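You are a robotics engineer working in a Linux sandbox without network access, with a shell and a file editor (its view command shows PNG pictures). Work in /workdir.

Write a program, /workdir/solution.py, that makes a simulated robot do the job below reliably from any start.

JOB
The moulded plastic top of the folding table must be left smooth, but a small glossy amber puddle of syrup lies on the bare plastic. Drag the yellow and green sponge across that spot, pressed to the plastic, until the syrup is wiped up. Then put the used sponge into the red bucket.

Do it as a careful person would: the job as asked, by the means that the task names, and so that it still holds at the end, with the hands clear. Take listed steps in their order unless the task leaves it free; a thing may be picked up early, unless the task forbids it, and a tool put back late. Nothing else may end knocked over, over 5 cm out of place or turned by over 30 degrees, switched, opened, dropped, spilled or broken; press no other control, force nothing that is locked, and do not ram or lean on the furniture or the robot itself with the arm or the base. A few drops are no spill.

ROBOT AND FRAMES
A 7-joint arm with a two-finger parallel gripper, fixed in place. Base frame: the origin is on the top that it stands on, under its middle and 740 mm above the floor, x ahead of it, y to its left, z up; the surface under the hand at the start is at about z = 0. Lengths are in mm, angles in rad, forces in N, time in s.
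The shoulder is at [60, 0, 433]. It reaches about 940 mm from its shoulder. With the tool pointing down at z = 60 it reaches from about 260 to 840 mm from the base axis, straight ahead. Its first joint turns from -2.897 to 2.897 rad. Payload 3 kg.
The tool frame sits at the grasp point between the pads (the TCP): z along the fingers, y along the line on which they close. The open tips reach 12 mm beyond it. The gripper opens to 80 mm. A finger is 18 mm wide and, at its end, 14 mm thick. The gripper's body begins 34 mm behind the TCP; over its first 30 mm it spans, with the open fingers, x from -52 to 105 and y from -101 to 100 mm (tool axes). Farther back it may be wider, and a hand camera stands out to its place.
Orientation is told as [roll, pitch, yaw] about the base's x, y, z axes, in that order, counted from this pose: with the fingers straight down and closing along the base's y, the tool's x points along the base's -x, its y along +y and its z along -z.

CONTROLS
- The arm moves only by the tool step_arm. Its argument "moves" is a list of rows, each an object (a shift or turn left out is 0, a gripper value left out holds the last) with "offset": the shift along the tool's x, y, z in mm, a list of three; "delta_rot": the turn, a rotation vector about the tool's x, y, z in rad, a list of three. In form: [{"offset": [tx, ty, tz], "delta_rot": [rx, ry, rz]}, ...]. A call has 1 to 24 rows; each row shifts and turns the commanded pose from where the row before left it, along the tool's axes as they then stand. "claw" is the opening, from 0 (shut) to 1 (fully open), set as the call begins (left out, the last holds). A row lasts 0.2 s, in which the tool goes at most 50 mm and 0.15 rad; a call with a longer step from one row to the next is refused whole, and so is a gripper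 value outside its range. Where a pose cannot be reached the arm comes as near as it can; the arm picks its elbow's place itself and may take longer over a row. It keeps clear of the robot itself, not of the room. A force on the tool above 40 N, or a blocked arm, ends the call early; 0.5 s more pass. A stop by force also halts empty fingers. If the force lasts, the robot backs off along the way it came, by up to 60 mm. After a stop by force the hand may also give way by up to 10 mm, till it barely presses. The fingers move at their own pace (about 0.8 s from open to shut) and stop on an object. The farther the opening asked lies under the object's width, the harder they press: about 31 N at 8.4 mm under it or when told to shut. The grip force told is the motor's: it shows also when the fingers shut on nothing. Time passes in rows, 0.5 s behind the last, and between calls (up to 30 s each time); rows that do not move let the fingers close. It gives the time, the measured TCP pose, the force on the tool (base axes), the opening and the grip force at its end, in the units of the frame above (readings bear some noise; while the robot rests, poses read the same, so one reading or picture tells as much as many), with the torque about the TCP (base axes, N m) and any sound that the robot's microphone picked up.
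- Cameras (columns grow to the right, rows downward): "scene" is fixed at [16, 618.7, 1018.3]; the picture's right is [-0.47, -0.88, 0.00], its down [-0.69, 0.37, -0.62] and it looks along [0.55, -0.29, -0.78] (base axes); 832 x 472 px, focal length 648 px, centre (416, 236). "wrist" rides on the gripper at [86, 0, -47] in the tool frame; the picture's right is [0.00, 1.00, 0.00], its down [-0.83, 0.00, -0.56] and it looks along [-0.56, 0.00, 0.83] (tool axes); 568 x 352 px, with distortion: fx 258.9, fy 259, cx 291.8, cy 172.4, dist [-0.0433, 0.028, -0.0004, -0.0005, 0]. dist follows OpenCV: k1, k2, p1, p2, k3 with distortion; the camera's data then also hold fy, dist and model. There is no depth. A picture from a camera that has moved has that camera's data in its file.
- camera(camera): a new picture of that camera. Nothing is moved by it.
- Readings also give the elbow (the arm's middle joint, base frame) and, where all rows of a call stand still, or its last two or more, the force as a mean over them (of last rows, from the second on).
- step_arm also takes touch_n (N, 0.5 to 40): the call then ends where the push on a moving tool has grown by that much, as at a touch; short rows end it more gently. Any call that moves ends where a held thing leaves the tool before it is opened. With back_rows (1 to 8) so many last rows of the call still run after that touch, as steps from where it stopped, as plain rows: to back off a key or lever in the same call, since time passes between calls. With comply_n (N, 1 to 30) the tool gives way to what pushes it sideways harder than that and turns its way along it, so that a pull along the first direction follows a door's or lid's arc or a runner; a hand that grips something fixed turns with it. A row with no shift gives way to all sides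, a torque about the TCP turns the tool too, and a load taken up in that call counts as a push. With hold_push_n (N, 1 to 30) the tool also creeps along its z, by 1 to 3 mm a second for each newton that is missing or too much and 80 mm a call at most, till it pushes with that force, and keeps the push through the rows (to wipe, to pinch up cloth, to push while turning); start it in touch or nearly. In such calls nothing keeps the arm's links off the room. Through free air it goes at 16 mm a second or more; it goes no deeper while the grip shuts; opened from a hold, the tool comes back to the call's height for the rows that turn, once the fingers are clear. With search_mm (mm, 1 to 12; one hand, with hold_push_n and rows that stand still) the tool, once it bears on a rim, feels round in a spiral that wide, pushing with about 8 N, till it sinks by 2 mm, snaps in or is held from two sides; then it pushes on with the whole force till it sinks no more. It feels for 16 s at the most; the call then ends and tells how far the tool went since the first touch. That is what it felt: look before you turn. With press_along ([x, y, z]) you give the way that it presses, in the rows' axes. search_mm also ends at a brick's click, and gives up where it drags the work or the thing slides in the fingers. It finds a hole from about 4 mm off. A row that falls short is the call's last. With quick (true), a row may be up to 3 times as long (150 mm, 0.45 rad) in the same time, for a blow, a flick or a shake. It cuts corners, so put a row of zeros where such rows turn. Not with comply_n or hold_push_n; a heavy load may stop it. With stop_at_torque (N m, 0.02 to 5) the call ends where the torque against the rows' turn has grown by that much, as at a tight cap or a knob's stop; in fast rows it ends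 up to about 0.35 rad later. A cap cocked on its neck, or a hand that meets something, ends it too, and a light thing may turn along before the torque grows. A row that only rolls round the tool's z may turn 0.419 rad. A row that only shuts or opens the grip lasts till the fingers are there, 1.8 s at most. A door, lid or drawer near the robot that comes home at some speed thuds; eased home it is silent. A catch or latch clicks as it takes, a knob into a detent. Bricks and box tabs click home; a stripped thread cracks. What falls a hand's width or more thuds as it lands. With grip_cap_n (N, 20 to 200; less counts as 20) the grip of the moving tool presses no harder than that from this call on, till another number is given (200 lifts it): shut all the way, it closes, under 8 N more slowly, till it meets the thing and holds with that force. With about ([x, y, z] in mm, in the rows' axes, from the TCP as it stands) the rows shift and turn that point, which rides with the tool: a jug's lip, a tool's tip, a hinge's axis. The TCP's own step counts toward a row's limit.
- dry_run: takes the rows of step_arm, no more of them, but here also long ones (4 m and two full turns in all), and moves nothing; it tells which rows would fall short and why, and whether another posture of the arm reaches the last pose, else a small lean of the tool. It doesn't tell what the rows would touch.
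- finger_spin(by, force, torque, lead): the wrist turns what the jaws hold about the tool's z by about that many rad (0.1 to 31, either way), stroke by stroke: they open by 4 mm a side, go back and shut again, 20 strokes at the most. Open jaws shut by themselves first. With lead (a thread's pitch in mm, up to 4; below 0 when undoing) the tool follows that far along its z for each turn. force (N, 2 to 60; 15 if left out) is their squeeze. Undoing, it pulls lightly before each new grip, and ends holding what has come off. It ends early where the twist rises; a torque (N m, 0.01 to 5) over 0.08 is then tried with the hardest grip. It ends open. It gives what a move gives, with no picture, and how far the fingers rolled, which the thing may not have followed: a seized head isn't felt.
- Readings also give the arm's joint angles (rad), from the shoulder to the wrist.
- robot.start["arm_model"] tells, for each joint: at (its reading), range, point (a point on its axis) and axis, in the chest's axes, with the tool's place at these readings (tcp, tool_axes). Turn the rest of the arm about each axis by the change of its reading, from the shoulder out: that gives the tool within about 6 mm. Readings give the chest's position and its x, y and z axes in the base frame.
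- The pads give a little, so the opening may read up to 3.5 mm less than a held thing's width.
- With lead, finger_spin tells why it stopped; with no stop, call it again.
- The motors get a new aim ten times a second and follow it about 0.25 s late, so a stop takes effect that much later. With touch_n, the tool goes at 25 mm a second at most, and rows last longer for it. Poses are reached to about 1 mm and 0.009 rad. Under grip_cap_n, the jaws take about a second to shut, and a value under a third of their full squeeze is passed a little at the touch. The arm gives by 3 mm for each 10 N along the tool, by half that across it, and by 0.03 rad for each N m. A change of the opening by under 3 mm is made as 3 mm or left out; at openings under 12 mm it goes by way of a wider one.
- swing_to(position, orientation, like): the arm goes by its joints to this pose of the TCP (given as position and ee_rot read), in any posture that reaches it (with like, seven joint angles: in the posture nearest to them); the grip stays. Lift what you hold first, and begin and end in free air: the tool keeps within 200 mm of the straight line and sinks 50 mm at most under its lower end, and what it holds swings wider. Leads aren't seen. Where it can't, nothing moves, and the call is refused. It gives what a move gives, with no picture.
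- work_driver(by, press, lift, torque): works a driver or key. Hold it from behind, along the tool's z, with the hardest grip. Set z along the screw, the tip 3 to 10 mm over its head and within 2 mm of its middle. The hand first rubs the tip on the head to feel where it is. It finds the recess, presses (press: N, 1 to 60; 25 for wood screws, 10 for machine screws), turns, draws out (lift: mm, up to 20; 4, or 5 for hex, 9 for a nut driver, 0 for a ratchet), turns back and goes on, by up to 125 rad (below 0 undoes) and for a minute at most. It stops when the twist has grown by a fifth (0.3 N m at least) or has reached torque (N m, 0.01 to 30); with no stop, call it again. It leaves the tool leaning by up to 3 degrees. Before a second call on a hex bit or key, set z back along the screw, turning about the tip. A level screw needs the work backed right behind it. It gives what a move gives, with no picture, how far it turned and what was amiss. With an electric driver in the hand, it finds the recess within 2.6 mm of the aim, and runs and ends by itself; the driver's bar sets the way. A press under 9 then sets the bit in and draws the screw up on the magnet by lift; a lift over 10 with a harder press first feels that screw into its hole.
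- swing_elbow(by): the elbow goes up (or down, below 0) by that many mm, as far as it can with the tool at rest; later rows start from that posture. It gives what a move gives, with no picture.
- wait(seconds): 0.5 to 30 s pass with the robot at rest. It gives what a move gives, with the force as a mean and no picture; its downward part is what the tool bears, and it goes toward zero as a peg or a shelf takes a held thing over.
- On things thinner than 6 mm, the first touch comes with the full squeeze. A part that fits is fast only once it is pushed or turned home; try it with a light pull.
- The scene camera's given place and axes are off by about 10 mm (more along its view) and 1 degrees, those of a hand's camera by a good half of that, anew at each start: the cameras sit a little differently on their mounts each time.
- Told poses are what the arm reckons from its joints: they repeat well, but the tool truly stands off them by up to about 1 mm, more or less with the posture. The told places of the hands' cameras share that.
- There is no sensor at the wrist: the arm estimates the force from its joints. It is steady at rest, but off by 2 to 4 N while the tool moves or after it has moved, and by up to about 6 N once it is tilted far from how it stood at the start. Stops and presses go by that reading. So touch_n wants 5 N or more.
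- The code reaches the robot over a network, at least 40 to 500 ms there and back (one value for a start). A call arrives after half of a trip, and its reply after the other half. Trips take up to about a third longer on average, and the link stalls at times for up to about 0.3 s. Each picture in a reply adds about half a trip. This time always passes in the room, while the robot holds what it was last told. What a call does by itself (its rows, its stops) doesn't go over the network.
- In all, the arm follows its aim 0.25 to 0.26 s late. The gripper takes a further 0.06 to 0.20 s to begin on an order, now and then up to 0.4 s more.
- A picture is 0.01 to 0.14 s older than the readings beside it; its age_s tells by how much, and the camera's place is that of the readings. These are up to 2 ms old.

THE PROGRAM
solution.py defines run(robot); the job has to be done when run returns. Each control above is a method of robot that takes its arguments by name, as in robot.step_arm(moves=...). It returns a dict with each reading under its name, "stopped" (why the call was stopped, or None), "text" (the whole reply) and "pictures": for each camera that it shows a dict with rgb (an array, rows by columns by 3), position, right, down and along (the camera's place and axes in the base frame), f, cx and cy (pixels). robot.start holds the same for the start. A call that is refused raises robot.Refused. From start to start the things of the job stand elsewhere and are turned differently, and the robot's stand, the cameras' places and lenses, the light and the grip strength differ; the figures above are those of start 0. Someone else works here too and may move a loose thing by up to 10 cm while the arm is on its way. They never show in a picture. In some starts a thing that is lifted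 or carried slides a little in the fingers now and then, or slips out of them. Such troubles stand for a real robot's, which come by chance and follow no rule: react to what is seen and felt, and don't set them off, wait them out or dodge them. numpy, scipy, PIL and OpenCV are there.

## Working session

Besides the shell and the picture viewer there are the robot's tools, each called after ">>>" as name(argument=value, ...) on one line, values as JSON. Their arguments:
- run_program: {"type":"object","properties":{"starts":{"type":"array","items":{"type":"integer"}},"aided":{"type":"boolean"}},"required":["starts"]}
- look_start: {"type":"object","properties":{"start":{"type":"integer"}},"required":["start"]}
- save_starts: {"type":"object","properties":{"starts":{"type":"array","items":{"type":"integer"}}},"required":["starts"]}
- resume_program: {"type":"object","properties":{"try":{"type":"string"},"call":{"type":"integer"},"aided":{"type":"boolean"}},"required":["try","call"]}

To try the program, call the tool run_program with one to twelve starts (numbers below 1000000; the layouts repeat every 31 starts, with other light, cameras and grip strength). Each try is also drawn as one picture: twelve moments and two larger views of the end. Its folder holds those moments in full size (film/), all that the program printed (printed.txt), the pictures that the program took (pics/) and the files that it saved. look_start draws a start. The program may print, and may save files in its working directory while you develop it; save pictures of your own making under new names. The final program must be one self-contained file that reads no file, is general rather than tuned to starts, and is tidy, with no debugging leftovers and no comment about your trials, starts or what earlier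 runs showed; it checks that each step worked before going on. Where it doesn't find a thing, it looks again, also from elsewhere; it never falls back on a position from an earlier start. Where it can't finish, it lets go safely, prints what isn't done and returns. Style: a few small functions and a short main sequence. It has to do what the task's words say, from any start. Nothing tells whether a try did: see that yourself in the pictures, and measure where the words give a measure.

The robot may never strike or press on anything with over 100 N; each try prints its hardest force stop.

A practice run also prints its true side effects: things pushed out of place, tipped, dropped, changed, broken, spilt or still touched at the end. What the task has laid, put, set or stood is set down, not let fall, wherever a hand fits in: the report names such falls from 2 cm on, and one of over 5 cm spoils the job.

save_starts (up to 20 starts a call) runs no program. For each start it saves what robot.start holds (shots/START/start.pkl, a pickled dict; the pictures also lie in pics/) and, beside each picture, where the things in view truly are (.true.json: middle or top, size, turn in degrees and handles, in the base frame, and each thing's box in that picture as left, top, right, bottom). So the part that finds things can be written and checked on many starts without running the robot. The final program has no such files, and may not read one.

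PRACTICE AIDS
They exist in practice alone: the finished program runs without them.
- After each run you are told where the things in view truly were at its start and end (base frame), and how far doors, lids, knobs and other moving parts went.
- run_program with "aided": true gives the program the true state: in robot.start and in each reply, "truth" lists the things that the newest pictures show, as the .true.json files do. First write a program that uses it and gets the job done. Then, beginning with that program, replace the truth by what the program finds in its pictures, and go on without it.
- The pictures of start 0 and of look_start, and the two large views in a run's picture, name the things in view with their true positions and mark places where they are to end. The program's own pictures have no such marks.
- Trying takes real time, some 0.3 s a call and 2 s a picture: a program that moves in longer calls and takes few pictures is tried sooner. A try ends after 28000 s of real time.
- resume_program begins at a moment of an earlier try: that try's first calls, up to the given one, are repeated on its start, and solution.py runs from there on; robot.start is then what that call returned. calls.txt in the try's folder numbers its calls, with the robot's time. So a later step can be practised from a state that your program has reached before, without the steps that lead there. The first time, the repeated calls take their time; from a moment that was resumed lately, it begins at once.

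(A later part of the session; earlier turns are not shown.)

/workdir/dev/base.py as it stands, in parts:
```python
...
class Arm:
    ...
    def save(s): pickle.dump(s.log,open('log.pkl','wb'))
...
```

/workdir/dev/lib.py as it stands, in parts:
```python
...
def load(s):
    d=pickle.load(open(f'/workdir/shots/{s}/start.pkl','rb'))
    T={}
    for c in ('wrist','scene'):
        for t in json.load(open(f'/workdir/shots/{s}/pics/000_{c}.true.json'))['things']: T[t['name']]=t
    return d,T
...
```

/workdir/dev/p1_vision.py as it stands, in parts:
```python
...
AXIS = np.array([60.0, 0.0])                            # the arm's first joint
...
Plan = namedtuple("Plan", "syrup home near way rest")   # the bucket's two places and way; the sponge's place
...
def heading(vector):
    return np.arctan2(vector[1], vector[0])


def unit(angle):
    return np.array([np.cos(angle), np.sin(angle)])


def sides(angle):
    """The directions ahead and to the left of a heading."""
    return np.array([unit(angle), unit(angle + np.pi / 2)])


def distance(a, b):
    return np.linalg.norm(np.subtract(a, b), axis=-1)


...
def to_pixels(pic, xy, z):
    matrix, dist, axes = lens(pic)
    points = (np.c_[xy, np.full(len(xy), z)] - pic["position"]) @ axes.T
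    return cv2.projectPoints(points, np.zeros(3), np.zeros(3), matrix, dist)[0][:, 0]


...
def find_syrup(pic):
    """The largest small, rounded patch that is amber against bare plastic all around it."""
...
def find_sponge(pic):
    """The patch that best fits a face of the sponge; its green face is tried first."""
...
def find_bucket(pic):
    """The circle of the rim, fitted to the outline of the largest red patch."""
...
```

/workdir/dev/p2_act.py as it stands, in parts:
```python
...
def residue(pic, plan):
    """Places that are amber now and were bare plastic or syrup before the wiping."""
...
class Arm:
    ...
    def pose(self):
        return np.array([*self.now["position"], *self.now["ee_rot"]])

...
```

>>> run_program(starts=[310,311,312,313,314,315,316,317,318,319,320,321])

```text
start 310: the program ran to its end; ended at 185 s after 105 calls; force stops 0; side effects: none; picture: runs/026_start310/film.png
truly, at the start (base frame, mm): sponge middle [343.0, 241.0, 16.0]; bucket middle [627.0, 666.0, 133.0], turned -131.0 degrees
truly, at the end (base frame, mm): sponge middle [620.0, 654.0, 20.0]; bucket middle [631.0, 664.0, 133.0], turned -135.0 degrees; bucket handle middle [536.0, 758.0, 238.0], turned to 93.0 degrees (shut 93.0, open -93.0)
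truly, parts that move: bucket handle turns from 93 (shut) to -93 (open) degrees: 93 at the start, 93 to 93 on the way, 93 at the end

start 311: the program ran to its end; ended at 194 s after 107 calls; force stops 0; side effects: none; picture: runs/026_start311/film.png
truly, at the start (base frame, mm): sponge middle [98.0, -254.0, 16.0]; bucket middle [40.0, -892.0, 133.0], turned -172.0 degrees; detergent bottle cap middle [-350.0, -190.0, 174.0], turned 90.0 degrees; softener bottle cap middle [-450.0, -190.0, 174.0], turned 90.0 degrees
truly, at the end (base frame, mm): sponge middle [38.0, -870.0, 20.0]; bucket middle [40.0, -885.0, 133.0], turned -174.0 degrees; bucket handle middle [27.0, -753.0, 238.0], turned to 93.0 degrees (shut 93.0, open -93.0)
truly, parts that move: bucket handle turns from 93 (shut) to -93 (open) degrees: 93 at the start, 93 to 93 on the way, 93 at the end

start 312: the program ran to its end; ended at 188 s after 113 calls; force stops 0; side effects: none; picture: runs/026_start312/film.png
truly, at the start (base frame, mm): sponge middle [354.0, 255.0, 16.0]; bucket middle [626.0, 647.0, 133.0], turned 135.0 degrees; detergent bottle cap middle [453.0, -42.0, 174.0], turned -135.0 degrees; softener bottle cap middle [523.0, -113.0, 174.0], turned -135.0 degrees; detergent bottle middle [453.0, -42.0, 89.0], turned -135.0 degrees
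truly, at the end (base frame, mm): sponge middle [617.0, 630.0, 20.0]; bucket middle [627.0, 645.0, 133.0], turned 138.0 degrees; bucket handle middle [716.0, 743.0, 238.0], turned to 93.0 degrees (shut 93.0, open -93.0)
truly, parts that move: bucket handle turns from 93 (shut) to -93 (open) degrees: 93 at the start, 93 to 93 on the way, 93 at the end

start 313: the program ran to its end; ended at 297 s after 137 calls; force stops 0; side effects: none; picture: runs/026_start313/film.png
truly, at the start (base frame, mm): sponge middle [175.0, 260.0, 16.0]; bucket middle [659.0, 709.0, 133.0], turned 43.0 degrees
truly, at the end (base frame, mm): sponge middle [648.0, 690.0, 20.0]; bucket middle [657.0, 706.0, 133.0], turned 39.0 degrees; bucket handle middle [741.0, 603.0, 238.0], turned to 93.0 degrees (shut 93.0, open -93.0)
truly, parts that move: bucket handle turns from 93 (shut) to -93 (open) degrees: 93 at the start, 93 to 93 on the way, 93 at the end

start 314: the program ran to its end; ended at 192 s after 108 calls; force stops 0; side effects: none; picture: runs/026_start314/film.png
truly, at the start (base frame, mm): sponge middle [380.0, 164.0, 16.0]; bucket middle [890.0, 82.0, 133.0], turned -98.0 degrees; detergent bottle cap middle [340.0, -300.0, 174.0], turned -180.0 degrees; softener bottle cap middle [340.0, -400.0, 174.0], turned -180.0 degrees
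truly, at the end (base frame, mm): sponge middle [866.0, 82.0, 20.0]; bucket middle [882.0, 83.0, 133.0], turned -102.0 degrees; bucket handle middle [752.0, 110.0, 238.0], turned to 93.0 degrees (shut 93.0, open -93.0)
truly, parts that move: bucket handle turns from 93 (shut) to -93 (open) degrees: 93 at the start, 93 to 93 on the way, 93 at the end

start 315: the program ran to its end; ended at 194 s after 107 calls; force stops 0; side effects: none; picture: runs/026_start315/film.png
truly, at the start (base frame, mm): sponge middle [316.0, 231.0, 16.0]; bucket middle [697.0, 647.0, 133.0], turned 135.0 degrees
truly, at the end (base frame, mm): sponge middle [686.0, 630.0, 20.0]; bucket middle [695.0, 645.0, 133.0], turned 138.0 degrees; bucket handle middle [784.0, 743.0, 238.0], turned to 93.0 degrees (shut 93.0, open -93.0)
truly, parts that move: bucket handle turns from 93 (shut) to -93 (open) degrees: 93 at the start, 93 to 93 on the way, 93 at the end

start 316: the program ran to its end; ended at 183 s after 112 calls; force stops 0; side effects: none; picture: runs/026_start316/film.png
truly, at the start (base frame, mm): sponge middle [284.0, 112.0, 16.0]; bucket middle [622.0, 609.0, 133.0], turned 54.0 degrees
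truly, at the end (base frame, mm): sponge middle [599.0, 599.0, 20.0]; bucket middle [610.0, 612.0, 133.0], turned 62.0 degrees; bucket handle middle [727.0, 550.0, 238.0], turned to 93.0 degrees (shut 93.0, open -93.0)
truly, parts that move: bucket handle turns from 93 (shut) to -93 (open) degrees: 93 at the start, 93 to 93 on the way, 93 at the end

start 317: the program ran to its end; ended at 223 s after 108 calls; force stops 0; side effects: none; picture: runs/026_start317/film.png
truly, at the start (base frame, mm): sponge middle [379.0, 84.0, 16.0]; bucket middle [936.0, 40.0, 133.0], turned 179.0 degrees
truly, at the end (base frame, mm): sponge middle [915.0, 40.0, 20.0]; bucket middle [930.0, 41.0, 133.0], turned 177.0 degrees; bucket handle middle [937.0, 173.0, 238.0], turned to 93.0 degrees (shut 93.0, open -93.0)
truly, parts that move: bucket handle turns from 93 (shut) to -93 (open) degrees: 93 at the start, 93 to 93 on the way, 93 at the end

start 318: the program ran to its end; ended at 219 s after 123 calls; force stops 0; side effects: none; picture: runs/026_start318/film.png
truly, at the start (base frame, mm): sponge middle [181.0, -192.0, 16.0]; bucket middle [677.0, -675.0, 133.0], turned 51.0 degrees
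truly, at the end (base frame, mm): sponge middle [662.0, -666.0, 20.0]; bucket middle [676.0, -676.0, 133.0], turned 53.0 degrees; bucket handle middle [781.0, -757.0, 238.0], turned to 93.0 degrees (shut 93.0, open -93.0)
truly, parts that move: bucket handle turns from 93 (shut) to -93 (open) degrees: 93 at the start, 93 to 93 on the way, 93 at the end

start 319: the program ran to its end; ended at 205 s after 104 calls; force stops 0; side effects: none; picture: runs/026_start319/film.png
truly, at the start (base frame, mm): sponge middle [217.0, 401.0, 16.0]; bucket middle [626.0, 718.0, 133.0], turned 135.0 degrees
truly, at the end (base frame, mm): sponge middle [620.0, 697.0, 20.0]; bucket middle [626.0, 713.0, 133.0], turned 138.0 degrees; bucket handle middle [715.0, 811.0, 238.0], turned to 93.0 degrees (shut 93.0, open -93.0)
truly, parts that move: bucket handle turns from 93 (shut) to -93 (open) degrees: 93 at the start, 93 to 93 on the way, 93 at the end

start 320: the program ran to its end; ended at 184 s after 104 calls; force stops 0; side effects: none; picture: runs/026_start320/film.png
truly, at the start (base frame, mm): sponge middle [243.0, 328.0, 16.0]; bucket middle [648.0, 699.0, 133.0], turned 45.0 degrees
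truly, at the end (base frame, mm): sponge middle [630.0, 670.0, 20.0]; bucket middle [637.0, 688.0, 133.0], turned 48.0 degrees; bucket handle middle [736.0, 599.0, 238.0], turned to 93.0 degrees (shut 93.0, open -93.0)
truly, parts that move: bucket handle turns from 93 (shut) to -93 (open) degrees: 93 at the start, 93 to 93 on the way, 93 at the end

start 321: the program ran to its end; ended at 210 s after 107 calls; force stops 0; side effects: none; picture: runs/026_start321/film.png
truly, at the start (base frame, mm): sponge middle [360.0, 82.0, 16.0]; bucket middle [844.0, 31.0, 133.0], turned 86.0 degrees
truly, at the end (base frame, mm): sponge middle [823.0, 43.0, 20.0]; bucket middle [840.0, 44.0, 133.0], turned 95.0 degrees; bucket handle middle [972.0, 57.0, 238.0], turned to 93.0 degrees (shut 93.0, open -93.0)
truly, parts that move: bucket handle turns from 93 (shut) to -93 (open) degrees: 93 at the start, 93 to 93 on the way, 93 at the end
```

```bash
cd /workdir && cat runs/026_start31*/printed.txt runs/026_start32*/printed.txt | head; ls runs/026_start310 runs/026_start310/pics runs/026_start310/film; head -30 runs/026_start310/calls.txt; sed -n 1,25p dev/t_syr.py; cat dev/chk.py
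```

```text
runs/026_start310:
calls.txt
film
film.png
pics
printed.txt
solution.py

runs/026_start310/film:
00_0s.png
01_18s.png
02_29s.png
03_47s.png
04_59s.png
05_76s.png
06_87s.png
07_105s.png
08_118s.png
09_142s.png
10_162s.png
11_185s.png

runs/026_start310/pics:
000_scene.json
000_scene.png
000_wrist.json
000_wrist.png
002_wrist.json
002_wrist.png
003_wrist.json
003_wrist.png
006_wrist.json
006_wrist.png
008_wrist.json
008_wrist.png
012_wrist.json
012_wrist.png
016_wrist.json
016_wrist.png
018_wrist.json
018_wrist.png
020_wrist.json
020_wrist.png
023_wrist.json
023_wrist.png
025_wrist.json
025_wrist.png
029_wrist.json
029_wrist.png
073_wrist.json
073_wrist.png
075_wrist.json
075_wrist.png
077_wrist.json
077_wrist.png
090_wrist.json
090_wrist.png
092_wrist.json
092_wrist.png
095_wrist.json
095_wrist.png
104_wrist.json
104_wrist.png
115_wrist.json
115_wrist.png
118_wrist.json
118_wrist.png
120_wrist.json
120_wrist.png
132_wrist.json
132_wrist.png
1 2.9 s step_arm
2 3.0 s camera
3 3.2 s camera
4 6.1 s step_arm
5 6.2 s camera
6 9.5 s step_arm
7 9.7 s camera
8 12.8 s step_arm
9 13.7 s swing_elbow
10 13.8 s camera
11 14.8 s swing_elbow
12 17.8 s step_arm
13 18.0 s camera
14 20.7 s step_arm
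15 20.8 s camera
16 22.7 s step_arm
17 22.9 s camera
18 25.4 s step_arm
19 25.5 s camera
20 27.0 s step_arm
21 27.2 s camera
22 28.7 s step_arm
23 30.7 s step_arm
24 30.8 s camera
25 32.1 s step_arm
26 34.4 s step_arm
27 36.2 s step_arm
28 37.4 s step_arm
29 38.6 s step_arm
30 40.1 s step_arm
import sys,json,glob,numpy as np,cv2,os
from multiprocessing import Pool
from PIL import Image
np.set_printoptions(suppress=True,precision=0,linewidth=200)
exec(open('/workdir/dev/p1_vision.py').read())
def loadpic(f):
    j=json.load(open(f[:-4]+'.json')); 
    p={k:(np.array(v) if isinstance(v,list) else v) for k,v in j.items()}
    p['rgb']=np.array(Image.open(f).convert('RGB')); return p
def job(d):
    cv2.setNumThreads(1)
    R=[]
    for f in sorted(glob.glob(d+'/pics/*.png')):
        if not os.path.exists(f[:-4]+'.json'): continue
        s=find_syrup(loadpic(f)); R.append((os.path.basename(f),s and s.xy, s and cv2.contourArea(s.outline)))
    got=[r for r in R if r[1] is not None]
    if not got: return d+' NONE'
    m=np.median([r[1] for r in got],axis=0)
    return '%s %s n=%d first=%s bad=%s'%(d,m,len(got),''.join('x' if r[1] is not None else '.' for r in R[:14]),[(r[0],r[1],int(r[2])) for r in got if distance(r[1],m)>45])
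if __name__=='__main__':
    ds=[d for a in sys.argv[1:] for d in sorted(glob.glob(a))]
    with Pool(4) as P:
        for l in P.imap(job,ds): print(l)
"""before/after crops of the wiped zone + calibration errors, for the runs given"""
import sys,pickle,re,numpy as np,cv2,glob
np.set_printoptions(suppress=True,precision=1,linewidth=200)
exec(open('dev/p1_vision.py').read()); exec(open('dev/p2_act.py').read())
from PIL import Image
tiles=[]
for run_ in sorted(glob.glob('runs/%s_start*'%sys.argv[1]),key=lambda r:int(r.split('start')[1])):
    L=pickle.load(open(run_+'/log.pkl','rb')); txt=open(run_+'/debug.txt').read().split('\n')
    ms=[k for k,l in enumerate(L) if l[0]=='mount' and l[1] is not None]
    if not ms: continue
    err=L[ms[-1]][1]; es=[];eb=[]
    for l in L:
        if l[0]=='mount' or 'dist' not in l[1] or not l[2]: continue
        pic=remounted(l[1],err); T={t['name']:t for t in l[2]}
        s=find_sponge(pic); b=find_bucket(pic)
        if s and 'sponge' in T and T['sponge']['centre'][2]<18: es.append(distance(s.xy,T['sponge']['centre'][:2]))
        if b and 'bucket handle' in T: eb.append(distance(b.xy,T['bucket handle']['pivot'][:2]))
    print(run_,'sponge err',np.array(es),'bucket err',np.array(eb))
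    last=None; ks=[]; spot=None
    for t in txt:
        m=re.search(r'pic\[(\d+)\]',t)
        if m: last=int(m.group(1))
        if t.startswith('= find_syrup [') and last is not None: k0=last
        if t.startswith('= residue'): ks.append((last,t.split()[-1]))
    s=find_syrup(remounted(L[k0][1],err))
    if not ks or not s: continue
    yaw=heading(s.xy-AXIS); axes=np.array([unit(yaw),unit(yaw+np.pi/2)])
    g=np.mgrid[75:-75:-1,130:-130:-1].reshape(2,-1).T@axes+s.xy
    for k,n in [(k0,run_.split('start')[1])]+ks:
        pic=remounted(L[k][1],err)
        im=cv2.remap(pic['rgb'],to_pixels(pic,g,0).astype(np.float32).reshape(150,260,2),None,cv2.INTER_CUBIC)
        cv2.putText(im,('start ' if k==k0 else 'res ')+n,(3,14),0,0.45,(255,0,0),1); tiles.append(im)
while len(tiles)%6: tiles.append(tiles[0]*0)
Image.fromarray(np.vstack([np.hstack(tiles[k:k+6]) for k in range(0,len(tiles),6)])).save('pics/chk.png')
```

View /workdir/runs/026_start313/film.png

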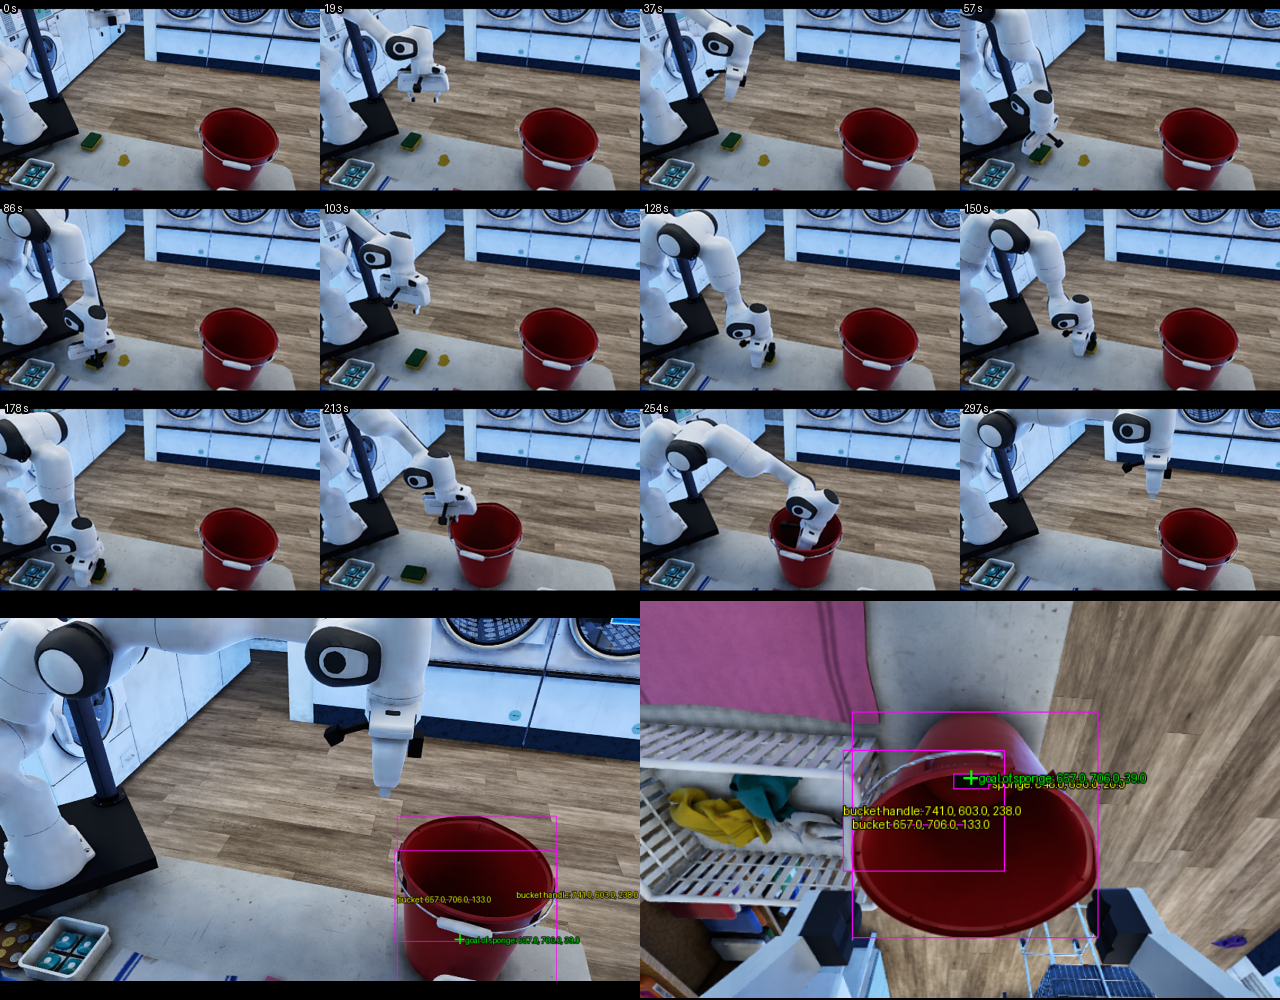

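```bash
cd /workdir && cat > dev/chk2.py <<'E'
"""before/after crops of the wiped zone from a run's own pictures"""
import sys,glob,json,os,numpy as np,cv2
from PIL import Image
exec(open('dev/p1_vision.py').read()); exec(open('dev/p2_act.py').read())
def loadpic(f):
    j=json.load(open(f[:-4]+'.json'))
    p={k:(np.array(v) if isinstance(v,list) else v) for k,v in j.items()}
    p['rgb']=np.array(Image.open(f).convert('RGB')); return p
tiles=[]
for r in sorted(glob.glob('runs/%s_start*'%sys.argv[1]),key=lambda r:int(r.split('start')[1])):
    pics=[loadpic(f) for f in sorted(glob.glob(r+'/pics/*_wrist.png'))]
    S=[find_syrup(p) for p in pics]
    m=np.median([s.xy for s in S if s],axis=0)
    last=max(k for k,s in enumerate(S) if s and distance(s.xy,m)<40)
    reach,b=np.clip(distance(m,AXIS),230,600),heading(m-AXIS)
    want=AXIS+reach*unit(b)
    def d(p): return distance(p['position'][:2],want-20*unit(b))+abs(p['position'][2]-384)
    k0=min((k for k in range(last+1) if S[k]),key=lambda k:d(pics[k])-0.3*k)
    k1=min(range(last+1,len(pics)),key=lambda k:distance(pics[k]['position'],pics[k0]['position'])-0.1*k)
    s=S[k0]; yaw=heading(s.xy-AXIS)
    g=np.mgrid[90:-90:-1,130:-130:-1].reshape(2,-1).T@sides(yaw)+s.xy
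    print(r,k0,k1,round(distance(pics[k1]['position'],pics[k0]['position'])),'amber px after:',len(residue(pics[k1],Plan(s,None,None,None,np.array([9999,9999]))) ), repr(open(r+'/printed.txt').read()))
    for k,n in ((k0,r.split('start')[1]+' before'),(k1,'after')):
        im=cv2.remap(pics[k]['rgb'],to_pixels(pics[k],g,0).astype(np.float32).reshape(180,260,2),None,cv2.INTER_CUBIC)
        cv2.putText(im,n,(3,14),0,0.45,(255,0,0),1); tiles.append(im)
while len(tiles)%6: tiles.append(tiles[0]*0)
Image.fromarray(np.vstack([np.hstack(tiles[k:k+6]) for k in range(0,len(tiles),6)])).save('pics/chk.png')
E
python3 dev/chk2.py 026
```

```text
runs/026_start310 7 12 9 amber px after: 0 ''
runs/026_start311 8 14 7 amber px after: 0 ''
runs/026_start312 9 14 6 amber px after: 0 ''
runs/026_start313 7 14 4 amber px after: 690 ''
runs/026_start314 7 12 0 amber px after: 0 ''
runs/026_start315 7 12 3 amber px after: 0 ''
runs/026_start316 7 13 4 amber px after: 0 ''
runs/026_start317 7 13 12 amber px after: 0 ''
runs/026_start318 7 14 5 amber px after: 0 ''
runs/026_start319 7 12 4 amber px after: 0 ''
runs/026_start320 7 12 4 amber px after: 0 ''
runs/026_start321 7 12 2 amber px after: 0 ''
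```

View /workdir/pics/chk.png

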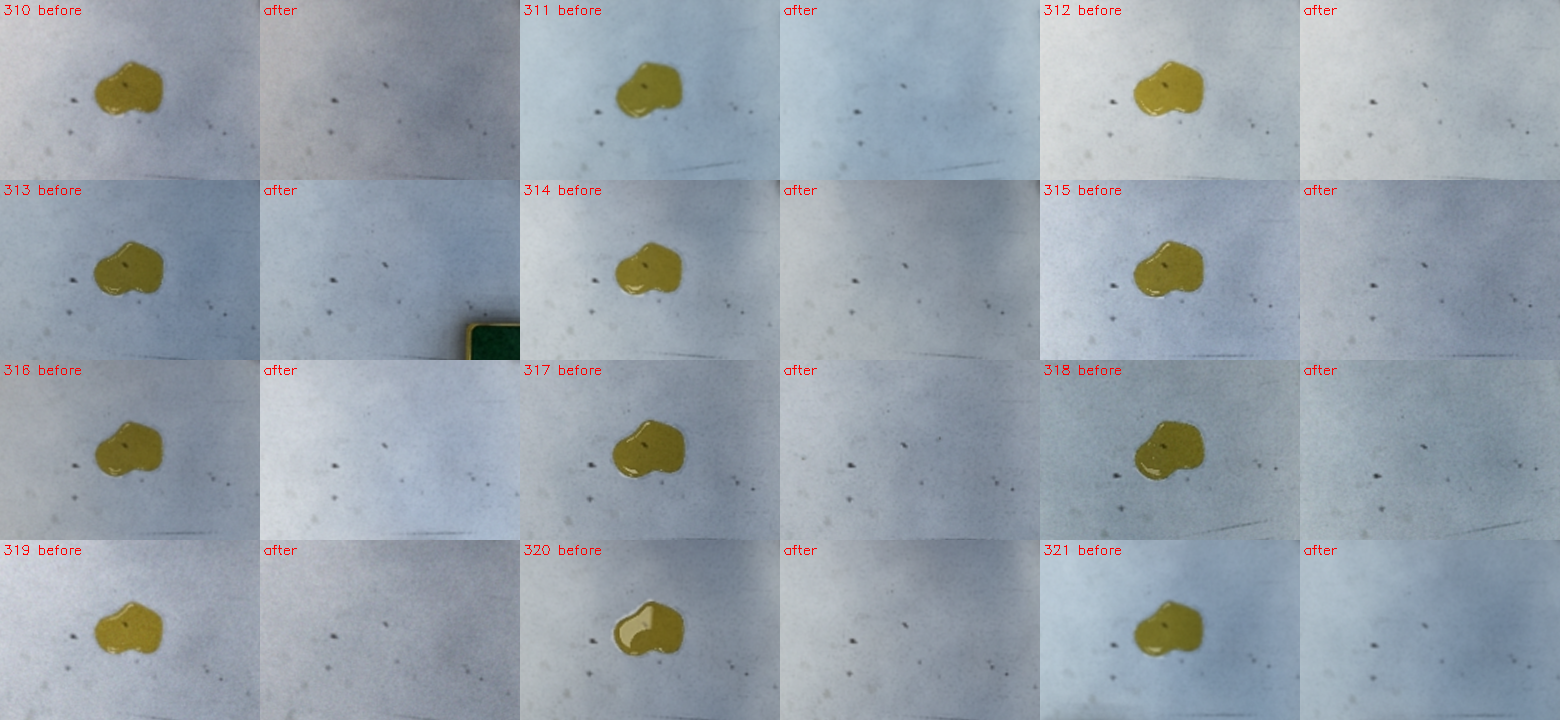

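>>> run_program(starts=[322,323,324,325,326,327,328,329,330,331])

```text
start 322: the program ran to its end; ended at 221 s after 106 calls; force stops 0; side effects: none; picture: runs/027_start322/film.png
truly, at the start (base frame, mm): sponge middle [484.0, 92.0, 16.0]; bucket middle [941.0, 17.0, 133.0], turned 179.0 degrees; detergent bottle cap middle [390.0, -350.0, 174.0], turned 180.0 degrees; softener bottle cap middle [390.0, -450.0, 174.0], turned -180.0 degrees
truly, at the end (base frame, mm): sponge middle [918.0, 18.0, 20.0]; bucket middle [934.0, 18.0, 133.0], turned 174.0 degrees; bucket handle middle [947.0, 150.0, 238.0], turned to 93.0 degrees (shut 93.0, open -93.0)
truly, parts that move: bucket handle turns from 93 (shut) to -93 (open) degrees: 93 at the start, 93 to 93 on the way, 93 at the end

start 323: the program ran to its end; ended at 234 s after 117 calls; force stops 0; side effects: none; picture: runs/027_start323/film.png
truly, at the start (base frame, mm): sponge middle [215.0, 177.0, 16.0]; bucket middle [651.0, 648.0, 133.0], turned -51.0 degrees
truly, at the end (base frame, mm): sponge middle [639.0, 620.0, 20.0]; bucket middle [651.0, 635.0, 133.0], turned -58.0 degrees; bucket handle middle [539.0, 565.0, 238.0], turned to 93.0 degrees (shut 93.0, open -93.0)
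truly, parts that move: bucket handle turns from 93 (shut) to -93 (open) degrees: 93 at the start, 93 to 93 on the way, 93 at the end

start 324: the program ran to its end; ended at 180 s after 102 calls; force stops 0; side effects: none; picture: runs/027_start324/film.png
truly, at the start (base frame, mm): sponge middle [344.0, 41.0, 16.0]; bucket middle [973.0, 85.0, 133.0], turned 173.0 degrees
truly, at the end (base frame, mm): sponge middle [954.0, 79.0, 20.0]; bucket middle [969.0, 82.0, 133.0], turned 176.0 degrees; bucket handle middle [979.0, 214.0, 238.0], turned to 93.0 degrees (shut 93.0, open -93.0)
truly, parts that move: bucket handle turns from 93 (shut) to -93 (open) degrees: 93 at the start, 93 to 93 on the way, 93 at the end

start 325: the program ran to its end; ended at 181 s after 105 calls; force stops 0; side effects: none; picture: runs/027_start325/film.png
truly, at the start (base frame, mm): sponge middle [317.0, 218.0, 16.0]; bucket middle [697.0, 647.0, 133.0], turned 135.0 degrees; detergent bottle cap middle [523.0, -42.0, 174.0], turned -135.0 degrees
truly, at the end (base frame, mm): sponge middle [685.0, 632.0, 20.0]; bucket middle [695.0, 647.0, 133.0], turned 138.0 degrees; bucket handle middle [783.0, 746.0, 238.0], turned to 93.0 degrees (shut 93.0, open -93.0)
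truly, parts that move: bucket handle turns from 93 (shut) to -93 (open) degrees: 93 at the start, 93 to 93 on the way, 93 at the end

start 326: the program ran to its end; ended at 212 s after 108 calls; force stops 0; side effects: none; picture: runs/027_start326/film.png
truly, at the start (base frame, mm): sponge middle [269.0, 396.0, 16.0]; bucket middle [610.0, 682.0, 133.0], turned -131.0 degrees
truly, at the end (base frame, mm): sponge middle [592.0, 667.0, 20.0]; bucket middle [601.0, 680.0, 133.0], turned -135.0 degrees; bucket handle middle [508.0, 774.0, 238.0], turned to 93.0 degrees (shut 93.0, open -93.0)
truly, parts that move: bucket handle turns from 93 (shut) to -93 (open) degrees: 93 at the start, 93 to 93 on the way, 93 at the end

start 327: the program ran to its end; ended at 220 s after 105 calls; force stops 0; side effects: none; picture: runs/027_start327/film.png
truly, at the start (base frame, mm): sponge middle [491.0, -10.0, 16.0]; bucket middle [969.0, 77.0, 133.0], turned 89.0 degrees
truly, at the end (base frame, mm): sponge middle [954.0, 73.0, 20.0]; bucket middle [966.0, 83.0, 133.0], turned 95.0 degrees; bucket handle middle [1098.0, 95.0, 238.0], turned to 93.0 degrees (shut 93.0, open -93.0)
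truly, parts that move: bucket handle turns from 93 (shut) to -93 (open) degrees: 93 at the start, 93 to 93 on the way, 93 at the end

start 328: the program ran to its end; ended at 190 s after 106 calls; force stops 0; side effects: none; picture: runs/027_start328/film.png
truly, at the start (base frame, mm): sponge middle [310.0, 424.0, 16.0]; bucket middle [626.0, 718.0, 133.0], turned 135.0 degrees
truly, at the end (base frame, mm): sponge middle [617.0, 702.0, 20.0]; bucket middle [628.0, 718.0, 133.0], turned 138.0 degrees; bucket handle middle [717.0, 816.0, 238.0], turned to 93.0 degrees (shut 93.0, open -93.0)
truly, parts that move: bucket handle turns from 93 (shut) to -93 (open) degrees: 93 at the start, 93 to 93 on the way, 93 at the end

start 329: the program ran to its end; ended at 181 s after 105 calls; force stops 0; side effects: none; picture: runs/027_start329/film.png
truly, at the start (base frame, mm): sponge middle [393.0, 15.0, 16.0]; bucket middle [979.0, -14.0, 133.0], turned -4.0 degrees
truly, at the end (base frame, mm): sponge middle [947.0, -12.0, 20.0]; bucket middle [964.0, -15.0, 133.0], turned 0.0 degrees; bucket handle middle [963.0, -147.0, 238.0], turned to 93.0 degrees (shut 93.0, open -93.0)
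truly, parts that move: bucket handle turns from 93 (shut) to -93 (open) degrees: 93 at the start, 93 to 93 on the way, 93 at the end

start 330: the program ran to its end; ended at 196 s after 105 calls; force stops 0; side effects: none; picture: runs/027_start330/film.png
truly, at the start (base frame, mm): sponge middle [248.0, 353.0, 16.0]; bucket middle [674.0, 668.0, 133.0], turned -134.0 degrees
truly, at the end (base frame, mm): sponge middle [662.0, 654.0, 20.0]; bucket middle [675.0, 669.0, 133.0], turned -126.0 degrees; bucket handle middle [568.0, 747.0, 238.0], turned to 93.0 degrees (shut 93.0, open -93.0)
truly, parts that move: bucket handle turns from 93 (shut) to -93 (open) degrees: 93 at the start, 93 to 93 on the way, 93 at the end

start 331: the program ran to its end; ended at 226 s after 103 calls; force stops 0; side effects: none; picture: runs/027_start331/film.png
truly, at the start (base frame, mm): sponge middle [420.0, -52.0, 16.0]; bucket middle [934.0, 41.0, 133.0], turned -81.0 degrees; bucket handle middle [803.0, 21.0, 238.0], turned to 93.0 degrees (shut 93.0, open -93.0)
truly, at the end (base frame, mm): sponge middle [911.0, 38.0, 20.0]; bucket middle [927.0, 38.0, 133.0], turned -83.0 degrees; bucket handle middle [795.0, 22.0, 238.0], turned to 93.0 degrees (shut 93.0, open -93.0)
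truly, parts that move: bucket handle turns from 93 (shut) to -93 (open) degrees: 93 at the start, 93 to 93 on the way, 93 at the end
```

>>> run_program(starts=[332,333,334,335,336,337,338,339,340])

```text
start 332: the program ran to its end; ended at 203 s after 108 calls; force stops 0; side effects: none; picture: runs/028_start332/film.png
truly, at the start (base frame, mm): sponge middle [279.0, 0.0, 16.0]; bucket middle [971.0, 1.0, 133.0], turned -177.0 degrees
truly, at the end (base frame, mm): sponge middle [952.0, -10.0, 20.0]; bucket middle [967.0, -10.0, 133.0], turned 175.0 degrees; bucket handle middle [978.0, 122.0, 238.0], turned to 93.0 degrees (shut 93.0, open -93.0)
truly, parts that move: bucket handle turns from 93 (shut) to -93 (open) degrees: 93 at the start, 93 to 93 on the way, 93 at the end

start 333: the program ran to its end; ended at 182 s after 106 calls; force stops 0; side effects: none; picture: runs/028_start333/film.png
truly, at the start (base frame, mm): sponge middle [246.0, 344.0, 16.0]; bucket middle [653.0, 682.0, 133.0], turned -45.0 degrees; bucket handle middle [558.0, 589.0, 238.0], turned to 93.0 degrees (shut 93.0, open -93.0)
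truly, at the end (base frame, mm): sponge middle [637.0, 658.0, 20.0]; bucket middle [647.0, 674.0, 133.0], turned -42.0 degrees; bucket handle middle [559.0, 575.0, 238.0], turned to 93.0 degrees (shut 93.0, open -93.0)
truly, parts that move: bucket handle turns from 93 (shut) to -93 (open) degrees: 93 at the start, 93 to 93 on the way, 93 at the end

start 334: the program ran to its end; ended at 209 s after 112 calls; force stops 0; side effects: none; picture: runs/028_start334/film.png
truly, at the start (base frame, mm): sponge middle [284.0, 322.0, 16.0]; bucket middle [697.0, 647.0, 133.0], turned 135.0 degrees
truly, at the end (base frame, mm): sponge middle [684.0, 633.0, 20.0]; bucket middle [694.0, 646.0, 133.0], turned 138.0 degrees; bucket handle middle [783.0, 745.0, 238.0], turned to 93.0 degrees (shut 93.0, open -93.0)
truly, parts that move: bucket handle turns from 93 (shut) to -93 (open) degrees: 93 at the start, 93 to 93 on the way, 93 at the end

start 335: the program ran to its end; ended at 202 s after 106 calls; force stops 0; side effects: none; picture: runs/028_start335/film.png
truly, at the start (base frame, mm): sponge middle [380.0, -157.0, 16.0]; bucket middle [718.0, -626.0, 133.0], turned 45.0 degrees
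truly, at the end (base frame, mm): sponge middle [695.0, -610.0, 20.0]; bucket middle [711.0, -620.0, 133.0], turned 48.0 degrees; bucket handle middle [810.0, -708.0, 238.0], turned to 93.0 degrees (shut 93.0, open -93.0)
truly, parts that move: bucket handle turns from 93 (shut) to -93 (open) degrees: 93 at the start, 93 to 93 on the way, 93 at the end

start 336: the program ran to its end; ended at 185 s after 108 calls; force stops 0; side effects: none; picture: runs/028_start336/film.png
truly, at the start (base frame, mm): sponge middle [260.0, 320.0, 16.0]; bucket middle [626.0, 647.0, 133.0], turned 135.0 degrees
truly, at the end (base frame, mm): sponge middle [611.0, 629.0, 20.0]; bucket middle [621.0, 644.0, 133.0], turned 138.0 degrees; bucket handle middle [710.0, 742.0, 238.0], turned to 93.0 degrees (shut 93.0, open -93.0)
truly, parts that move: bucket handle turns from 93 (shut) to -93 (open) degrees: 93 at the start, 93 to 93 on the way, 93 at the end

start 337: the program ran to its end; ended at 192 s after 110 calls; force stops 0; side effects: none; picture: runs/028_start337/film.png
truly, at the start (base frame, mm): sponge middle [272.0, -21.0, 16.0]; bucket middle [945.0, 26.0, 133.0], turned -179.0 degrees
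truly, at the end (base frame, mm): sponge middle [924.0, 25.0, 20.0]; bucket middle [938.0, 26.0, 133.0], turned 173.0 degrees; bucket handle middle [953.0, 157.0, 238.0], turned to 93.0 degrees (shut 93.0, open -93.0)
truly, parts that move: bucket handle turns from 93 (shut) to -93 (open) degrees: 93 at the start, 93 to 93 on the way, 93 at the end

start 338: the program ran to its end; ended at 196 s after 104 calls; force stops 0; side effects: none; picture: runs/028_start338/film.png
truly, at the start (base frame, mm): sponge middle [392.0, 330.0, 16.0]; bucket middle [697.0, 647.0, 133.0], turned 135.0 degrees
truly, at the end (base frame, mm): sponge middle [683.0, 629.0, 20.0]; bucket middle [694.0, 643.0, 133.0], turned 138.0 degrees; bucket handle middle [783.0, 741.0, 238.0], turned to 93.0 degrees (shut 93.0, open -93.0)
truly, parts that move: bucket handle turns from 93 (shut) to -93 (open) degrees: 93 at the start, 93 to 93 on the way, 93 at the end

start 339: the program ran to its end; ended at 184 s after 105 calls; force stops 0; side effects: none; picture: runs/028_start339/film.png
truly, at the start (base frame, mm): sponge middle [369.0, 15.0, 16.0]; bucket middle [958.0, 59.0, 133.0], turned 89.0 degrees
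truly, at the end (base frame, mm): sponge middle [941.0, 50.0, 20.0]; bucket middle [958.0, 52.0, 133.0], turned 84.0 degrees; bucket handle middle [1090.0, 39.0, 238.0], turned to 93.0 degrees (shut 93.0, open -93.0)
truly, parts that move: bucket handle turns from 93 (shut) to -93 (open) degrees: 93 at the start, 93 to 93 on the way, 93 at the end

start 340: the program ran to its end; ended at 197 s after 105 calls; force stops 0; side effects: none; picture: runs/028_start340/film.png
truly, at the start (base frame, mm): sponge middle [327.0, 213.0, 16.0]; bucket middle [503.0, 559.0, 133.0], turned -140.0 degrees; detergent bottle cap middle [382.0, -113.0, 174.0], turned -135.0 degrees; softener bottle cap middle [453.0, -184.0, 174.0], turned -135.0 degrees
truly, at the end (base frame, mm): sponge middle [490.0, 544.0, 20.0]; bucket middle [501.0, 557.0, 133.0], turned -136.0 degrees; bucket handle middle [408.0, 652.0, 238.0], turned to 93.0 degrees (shut 93.0, open -93.0)
truly, parts that move: bucket handle turns from 93 (shut) to -93 (open) degrees: 93 at the start, 93 to 93 on the way, 93 at the end
```

```bash
cd /workdir && python3 dev/chk2.py 027 && cp pics/chk.png pics/chk27.png && python3 dev/chk2.py 028 && cp pics/chk.png pics/chk28.png; md5sum solution.py runs/028_start340/solution.py
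```

```text
runs/027_start322 7 12 5 amber px after: 0 ''
runs/027_start323 7 13 6 amber px after: 1052 ''
runs/027_start324 7 12 6 amber px after: 0 ''
runs/027_start325 7 12 3 amber px after: 0 ''
runs/027_start326 7 12 3 amber px after: 0 ''
runs/027_start327 7 12 10 amber px after: 0 ''
runs/027_start328 7 12 4 amber px after: 0 ''
runs/027_start329 7 12 3 amber px after: 0 ''
runs/027_start330 7 12 1 amber px after: 0 ''
runs/027_start331 7 12 4 amber px after: 0 ''
runs/028_start332 7 12 4 amber px after: 1012 ''
runs/028_start333 7 12 7 amber px after: 0 ''
runs/028_start334 7 13 2 amber px after: 0 ''
runs/028_start335 7 12 9 amber px after: 0 ''
runs/028_start336 7 13 5 amber px after: 0 ''
runs/028_start337 7 12 5 amber px after: 0 ''
runs/028_start338 7 12 4 amber px after: 0 ''
runs/028_start339 7 12 5 amber px after: 0 ''
runs/028_start340 7 12 5 amber px after: 469 ''
af6d052319ed79b29fc9fa75c978c78c  solution.py
af6d052319ed79b29fc9fa75c978c78c  runs/028_start340/solution.py
```

View /workdir/pics/chk27.png

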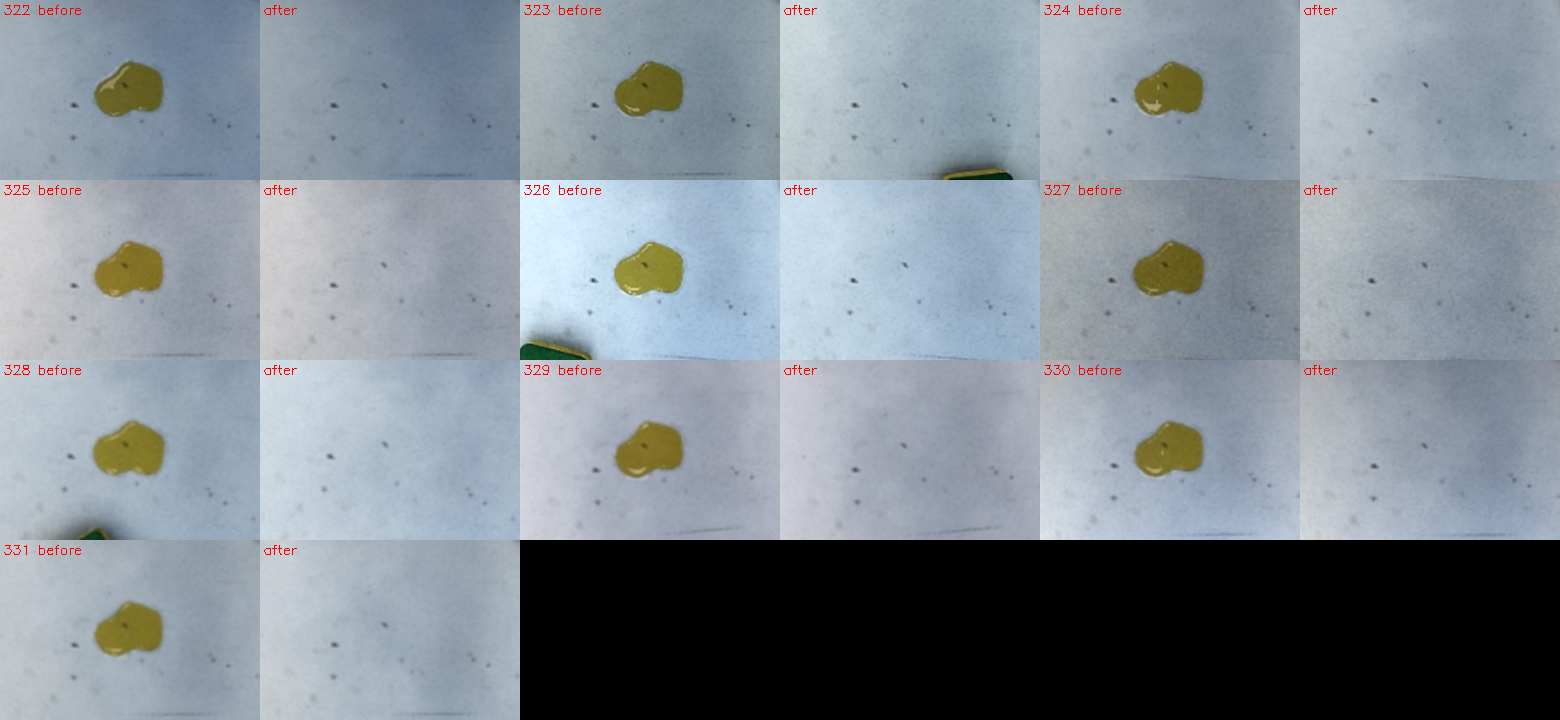

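View /workdir/pics/chk28.png

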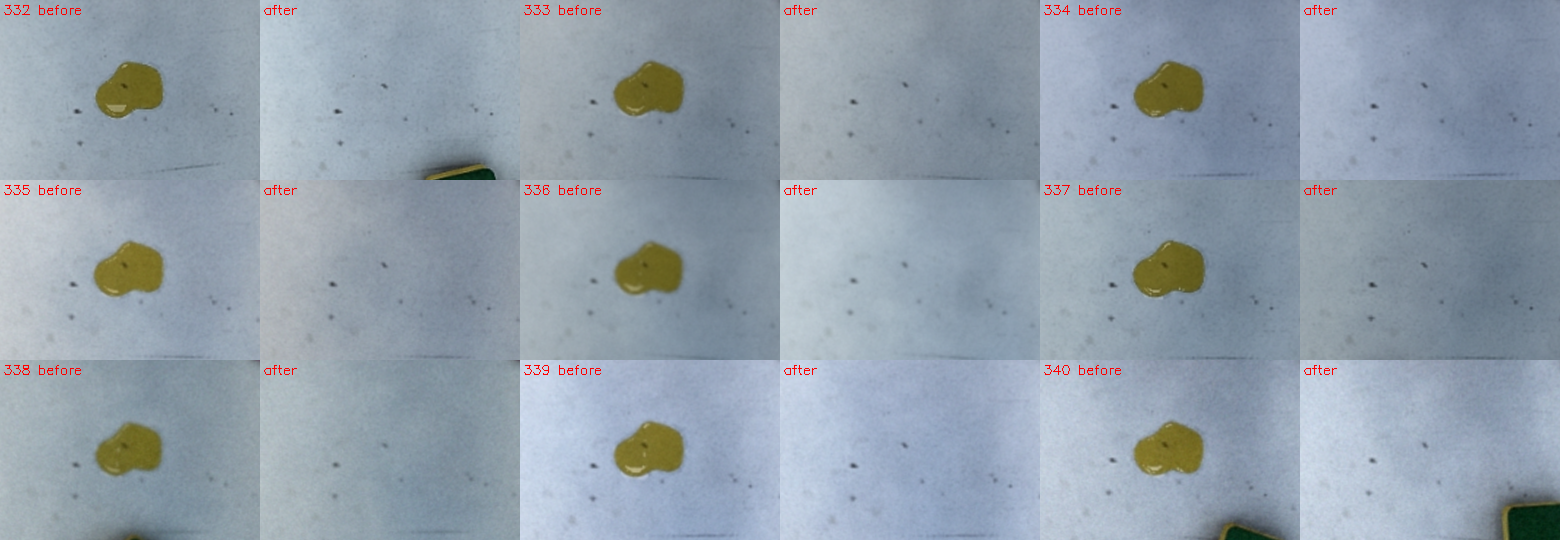

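```bash
cd /workdir && cat > dev/seq.py <<'E'
import sys,glob,json,numpy as np,cv2
from PIL import Image
from multiprocessing import Pool
exec(open('dev/p1_vision.py').read())
def loadpic(f):
    j=json.load(open(f[:-4]+'.json'))
    p={k:(np.array(v) if isinstance(v,list) else v) for k,v in j.items()}
    p['rgb']=np.array(Image.open(f).convert('RGB')); return p
def job(r):
    cv2.setNumThreads(1)
    pics=[loadpic(f) for f in sorted(glob.glob(r+'/pics/*_wrist.png'))]
    out=[]
    for k,p in enumerate(pics):
        if k<7: continue
        z=p['position'][2]
        if z<260:
            s=find_sponge(p); out.append('close'+('(%d,%d)'%tuple(s.xy) if s else '(-)'))
        elif 478<z<496:
            b=find_bucket(p); out.append('B'+('(%d,%d)'%tuple(b.xy) if b else '(-)'))
        elif z<400:
            s=find_sponge(p); out.append(('S' if find_syrup(p) else 's')+('(%d,%d)'%tuple(s.xy) if s else ''))
        else: out.append('.')
    return r[-3:]+' n=%d '%len(pics)+' '.join(out)
with Pool(4) as P:
    for l in P.imap(job,sorted(glob.glob('runs/02[678]_start*'))): print(l)
E
python3 dev/seq.py
```

```text
310 n=23 S B(616,653) . S(336,236) close(335,239) s s(299,256) B(617,654) B(484,491) s(300,256) close(298,255) . B(484,491) . B(484,491) B(621,652)
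311 n=25 . S B(37,-886) . S(92,-255) S(90,-254) close(95,-250) s s(18,-322) B(32,-886) B(7,-649) s(18,-322) close(21,-320) . B(4,-654) . B(4,-654) B(32,-879)
312 n=25 S(359,256) . S B(630,645) . S(356,247) close(359,258) s s(314,247) B(624,635) B(486,497) s(313,247) close(315,249) . B(486,496) . B(485,497) B(625,632)
313 n=25 S B(651,704) . S(171,257) S(225,189) S(291,244) close(295,242) s s(367,207) B(651,704) B(483,492) s(366,207) close(367,206) . B(483,492) . B(483,491) B(648,701)
314 n=23 S B(886,76) . S(380,163) close(382,157) s s(378,76) B(886,76) B(709,40) s(378,76) close(369,75) . B(709,40) . B(709,40) B(878,76)
315 n=23 S B(696,650) . S(314,230) close(312,233) s s(318,233) B(695,649) B(518,465) s(318,233) close(321,237) . B(517,465) . B(518,466) B(695,648)
316 n=24 S B(615,606) . . s(280,110) close(281,109) s s(326,213) B(615,606) B(506,464) s(326,213) close(325,211) . B(506,464) . B(506,464) B(604,609)
317 n=24 S B(916,46) B(-) . S(370,90) close(-) s s(364,23) B(-) B(716,24) s(363,23) close(375,24) . B(716,24) . B(716,25) B(911,47)
318 n=25 S B(672,-667) B(671,-667) . S(183,-188) S(182,-276) close(184,-278) s s(215,-306) B(672,-667) B(478,-503) s(215,-306) close(218,-311) . B(478,-503) . B(478,-503) B(671,-668)
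319 n=23 S B(616,701) . S(219,392) close(220,390) s s(206,356) B(617,702) B(440,516) s(206,356) close(201,353) . B(436,517) . B(436,517) B(617,698)
320 n=23 S B(641,705) . s(239,329) close(245,330) s s(293,274) B(637,689) B(493,489) s(293,274) close(296,275) . B(493,489) . B(493,489) B(639,691)
321 n=23 S B(840,33) . S(356,83) close(358,79) s s(330,36) B(840,33) B(710,27) s(331,35) close(331,35) . B(710,27) . B(710,27) B(836,46)
322 n=23 S B(929,10) . S(477,85) close(485,83) s s(401,31) B(929,11) B(711,-13) s(401,31) close(400,32) . B(711,-13) . B(711,-13) B(922,11)
323 n=24 S B(645,648) . S(211,181) s(295,152) close(300,150) s s(308,149) B(645,648) B(513,473) s(308,149) close(306,147) . B(513,473) . B(513,473) B(646,635)
324 n=23 S B(976,88) . S(348,43) close(346,44) s s(384,75) B(979,89) B(714,66) s(384,75) close(383,73) . B(714,65) . B(713,65) B(974,86)
325 n=23 S B(690,650) . S(312,219) close(312,218) s s(313,235) B(690,651) B(515,463) s(313,235) close(313,234) . B(515,463) . B(515,462) B(688,650)
326 n=23 S B(605,677) . S(266,394) close(266,395) s s(308,251) B(605,677) B(489,496) s(308,251) close(308,249) . B(489,496) . B(489,496) B(597,675)
327 n=23 S B(965,86) . S(482,-5) close(484,-12) s s(372,76) B(964,86) B(704,78) s(372,76) close(378,78) . B(699,84) . B(699,84) B(961,91)
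328 n=23 S B(638,735) . S(308,426) close(314,427) s s(203,368) B(638,735) B(453,523) s(203,368) close(207,375) . B(442,538) . B(442,538) B(640,735)
329 n=23 S B(972,-16) . S(390,11) close(392,15) s s(379,-38) B(973,-16) B(708,-43) s(379,-38) close(380,-35) . B(707,-43) . B(708,-44) B(957,-16)
330 n=23 S B(670,659) . S(249,350) close(246,349) s s(323,225) B(670,659) B(527,462) s(323,225) close(322,224) . B(527,462) . B(527,462) B(679,668)
331 n=23 S B(925,40) . S(416,-51) close(418,-48) s s(371,13) B(925,39) B(711,10) s(371,13) close(370,14) . B(711,9) . B(711,10) B(918,37)
332 n=23 S B(970,-3) . S(281,-2) close(277,0) s s(316,-112) B(970,-3) B(719,-33) s(315,-112) close(313,-111) . B(719,-33) . B(719,-33) B(965,-14)
333 n=23 S B(648,670) . S(248,337) close(247,338) s s(312,245) B(648,670) B(482,495) s(312,245) close(312,248) . B(482,495) . B(482,495) B(643,662)
334 n=24 S B(697,651) B(697,650) . S(283,321) close(282,322) s s(319,235) B(696,650) B(517,464) s(319,234) close(319,236) . B(521,459) . B(517,464) B(693,649)
335 n=23 S B(723,-617) . s(378,-148) close(379,-149) s s(329,-191) B(722,-617) B(531,-445) s(329,-191) close(332,-192) . B(536,-442) . B(536,-442) B(716,-611)
336 n=24 S B(626,643) B(626,644) . S(263,319) close(263,318) s s(314,252) B(626,644) B(487,495) s(315,252) close(314,251) . B(487,495) . B(487,494) B(621,640)
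337 n=23 S B(931,28) . S(266,-18) close(271,-17) s s(331,39) B(931,28) B(715,10) s(331,39) close(339,40) . B(716,11) . B(716,11) B(925,29)
338 n=23 S B(691,638) . S(390,331) close(387,330) s s(318,234) B(683,642) B(510,461) s(319,234) close(314,228) . B(509,461) . B(509,461) B(680,639)
339 n=23 S B(962,55) . S(365,10) close(364,14) s s(370,11) B(946,54) B(713,15) s(370,11) close(372,12) . B(713,8) . B(712,7) B(946,46)
340 n=23 S B(502,564) . S(329,214) close(331,214) s(373,211) s(372,211) B(503,564) B(460,521) s(373,211) close(374,211) . B(459,521) . B(459,521) B(506,556)
```

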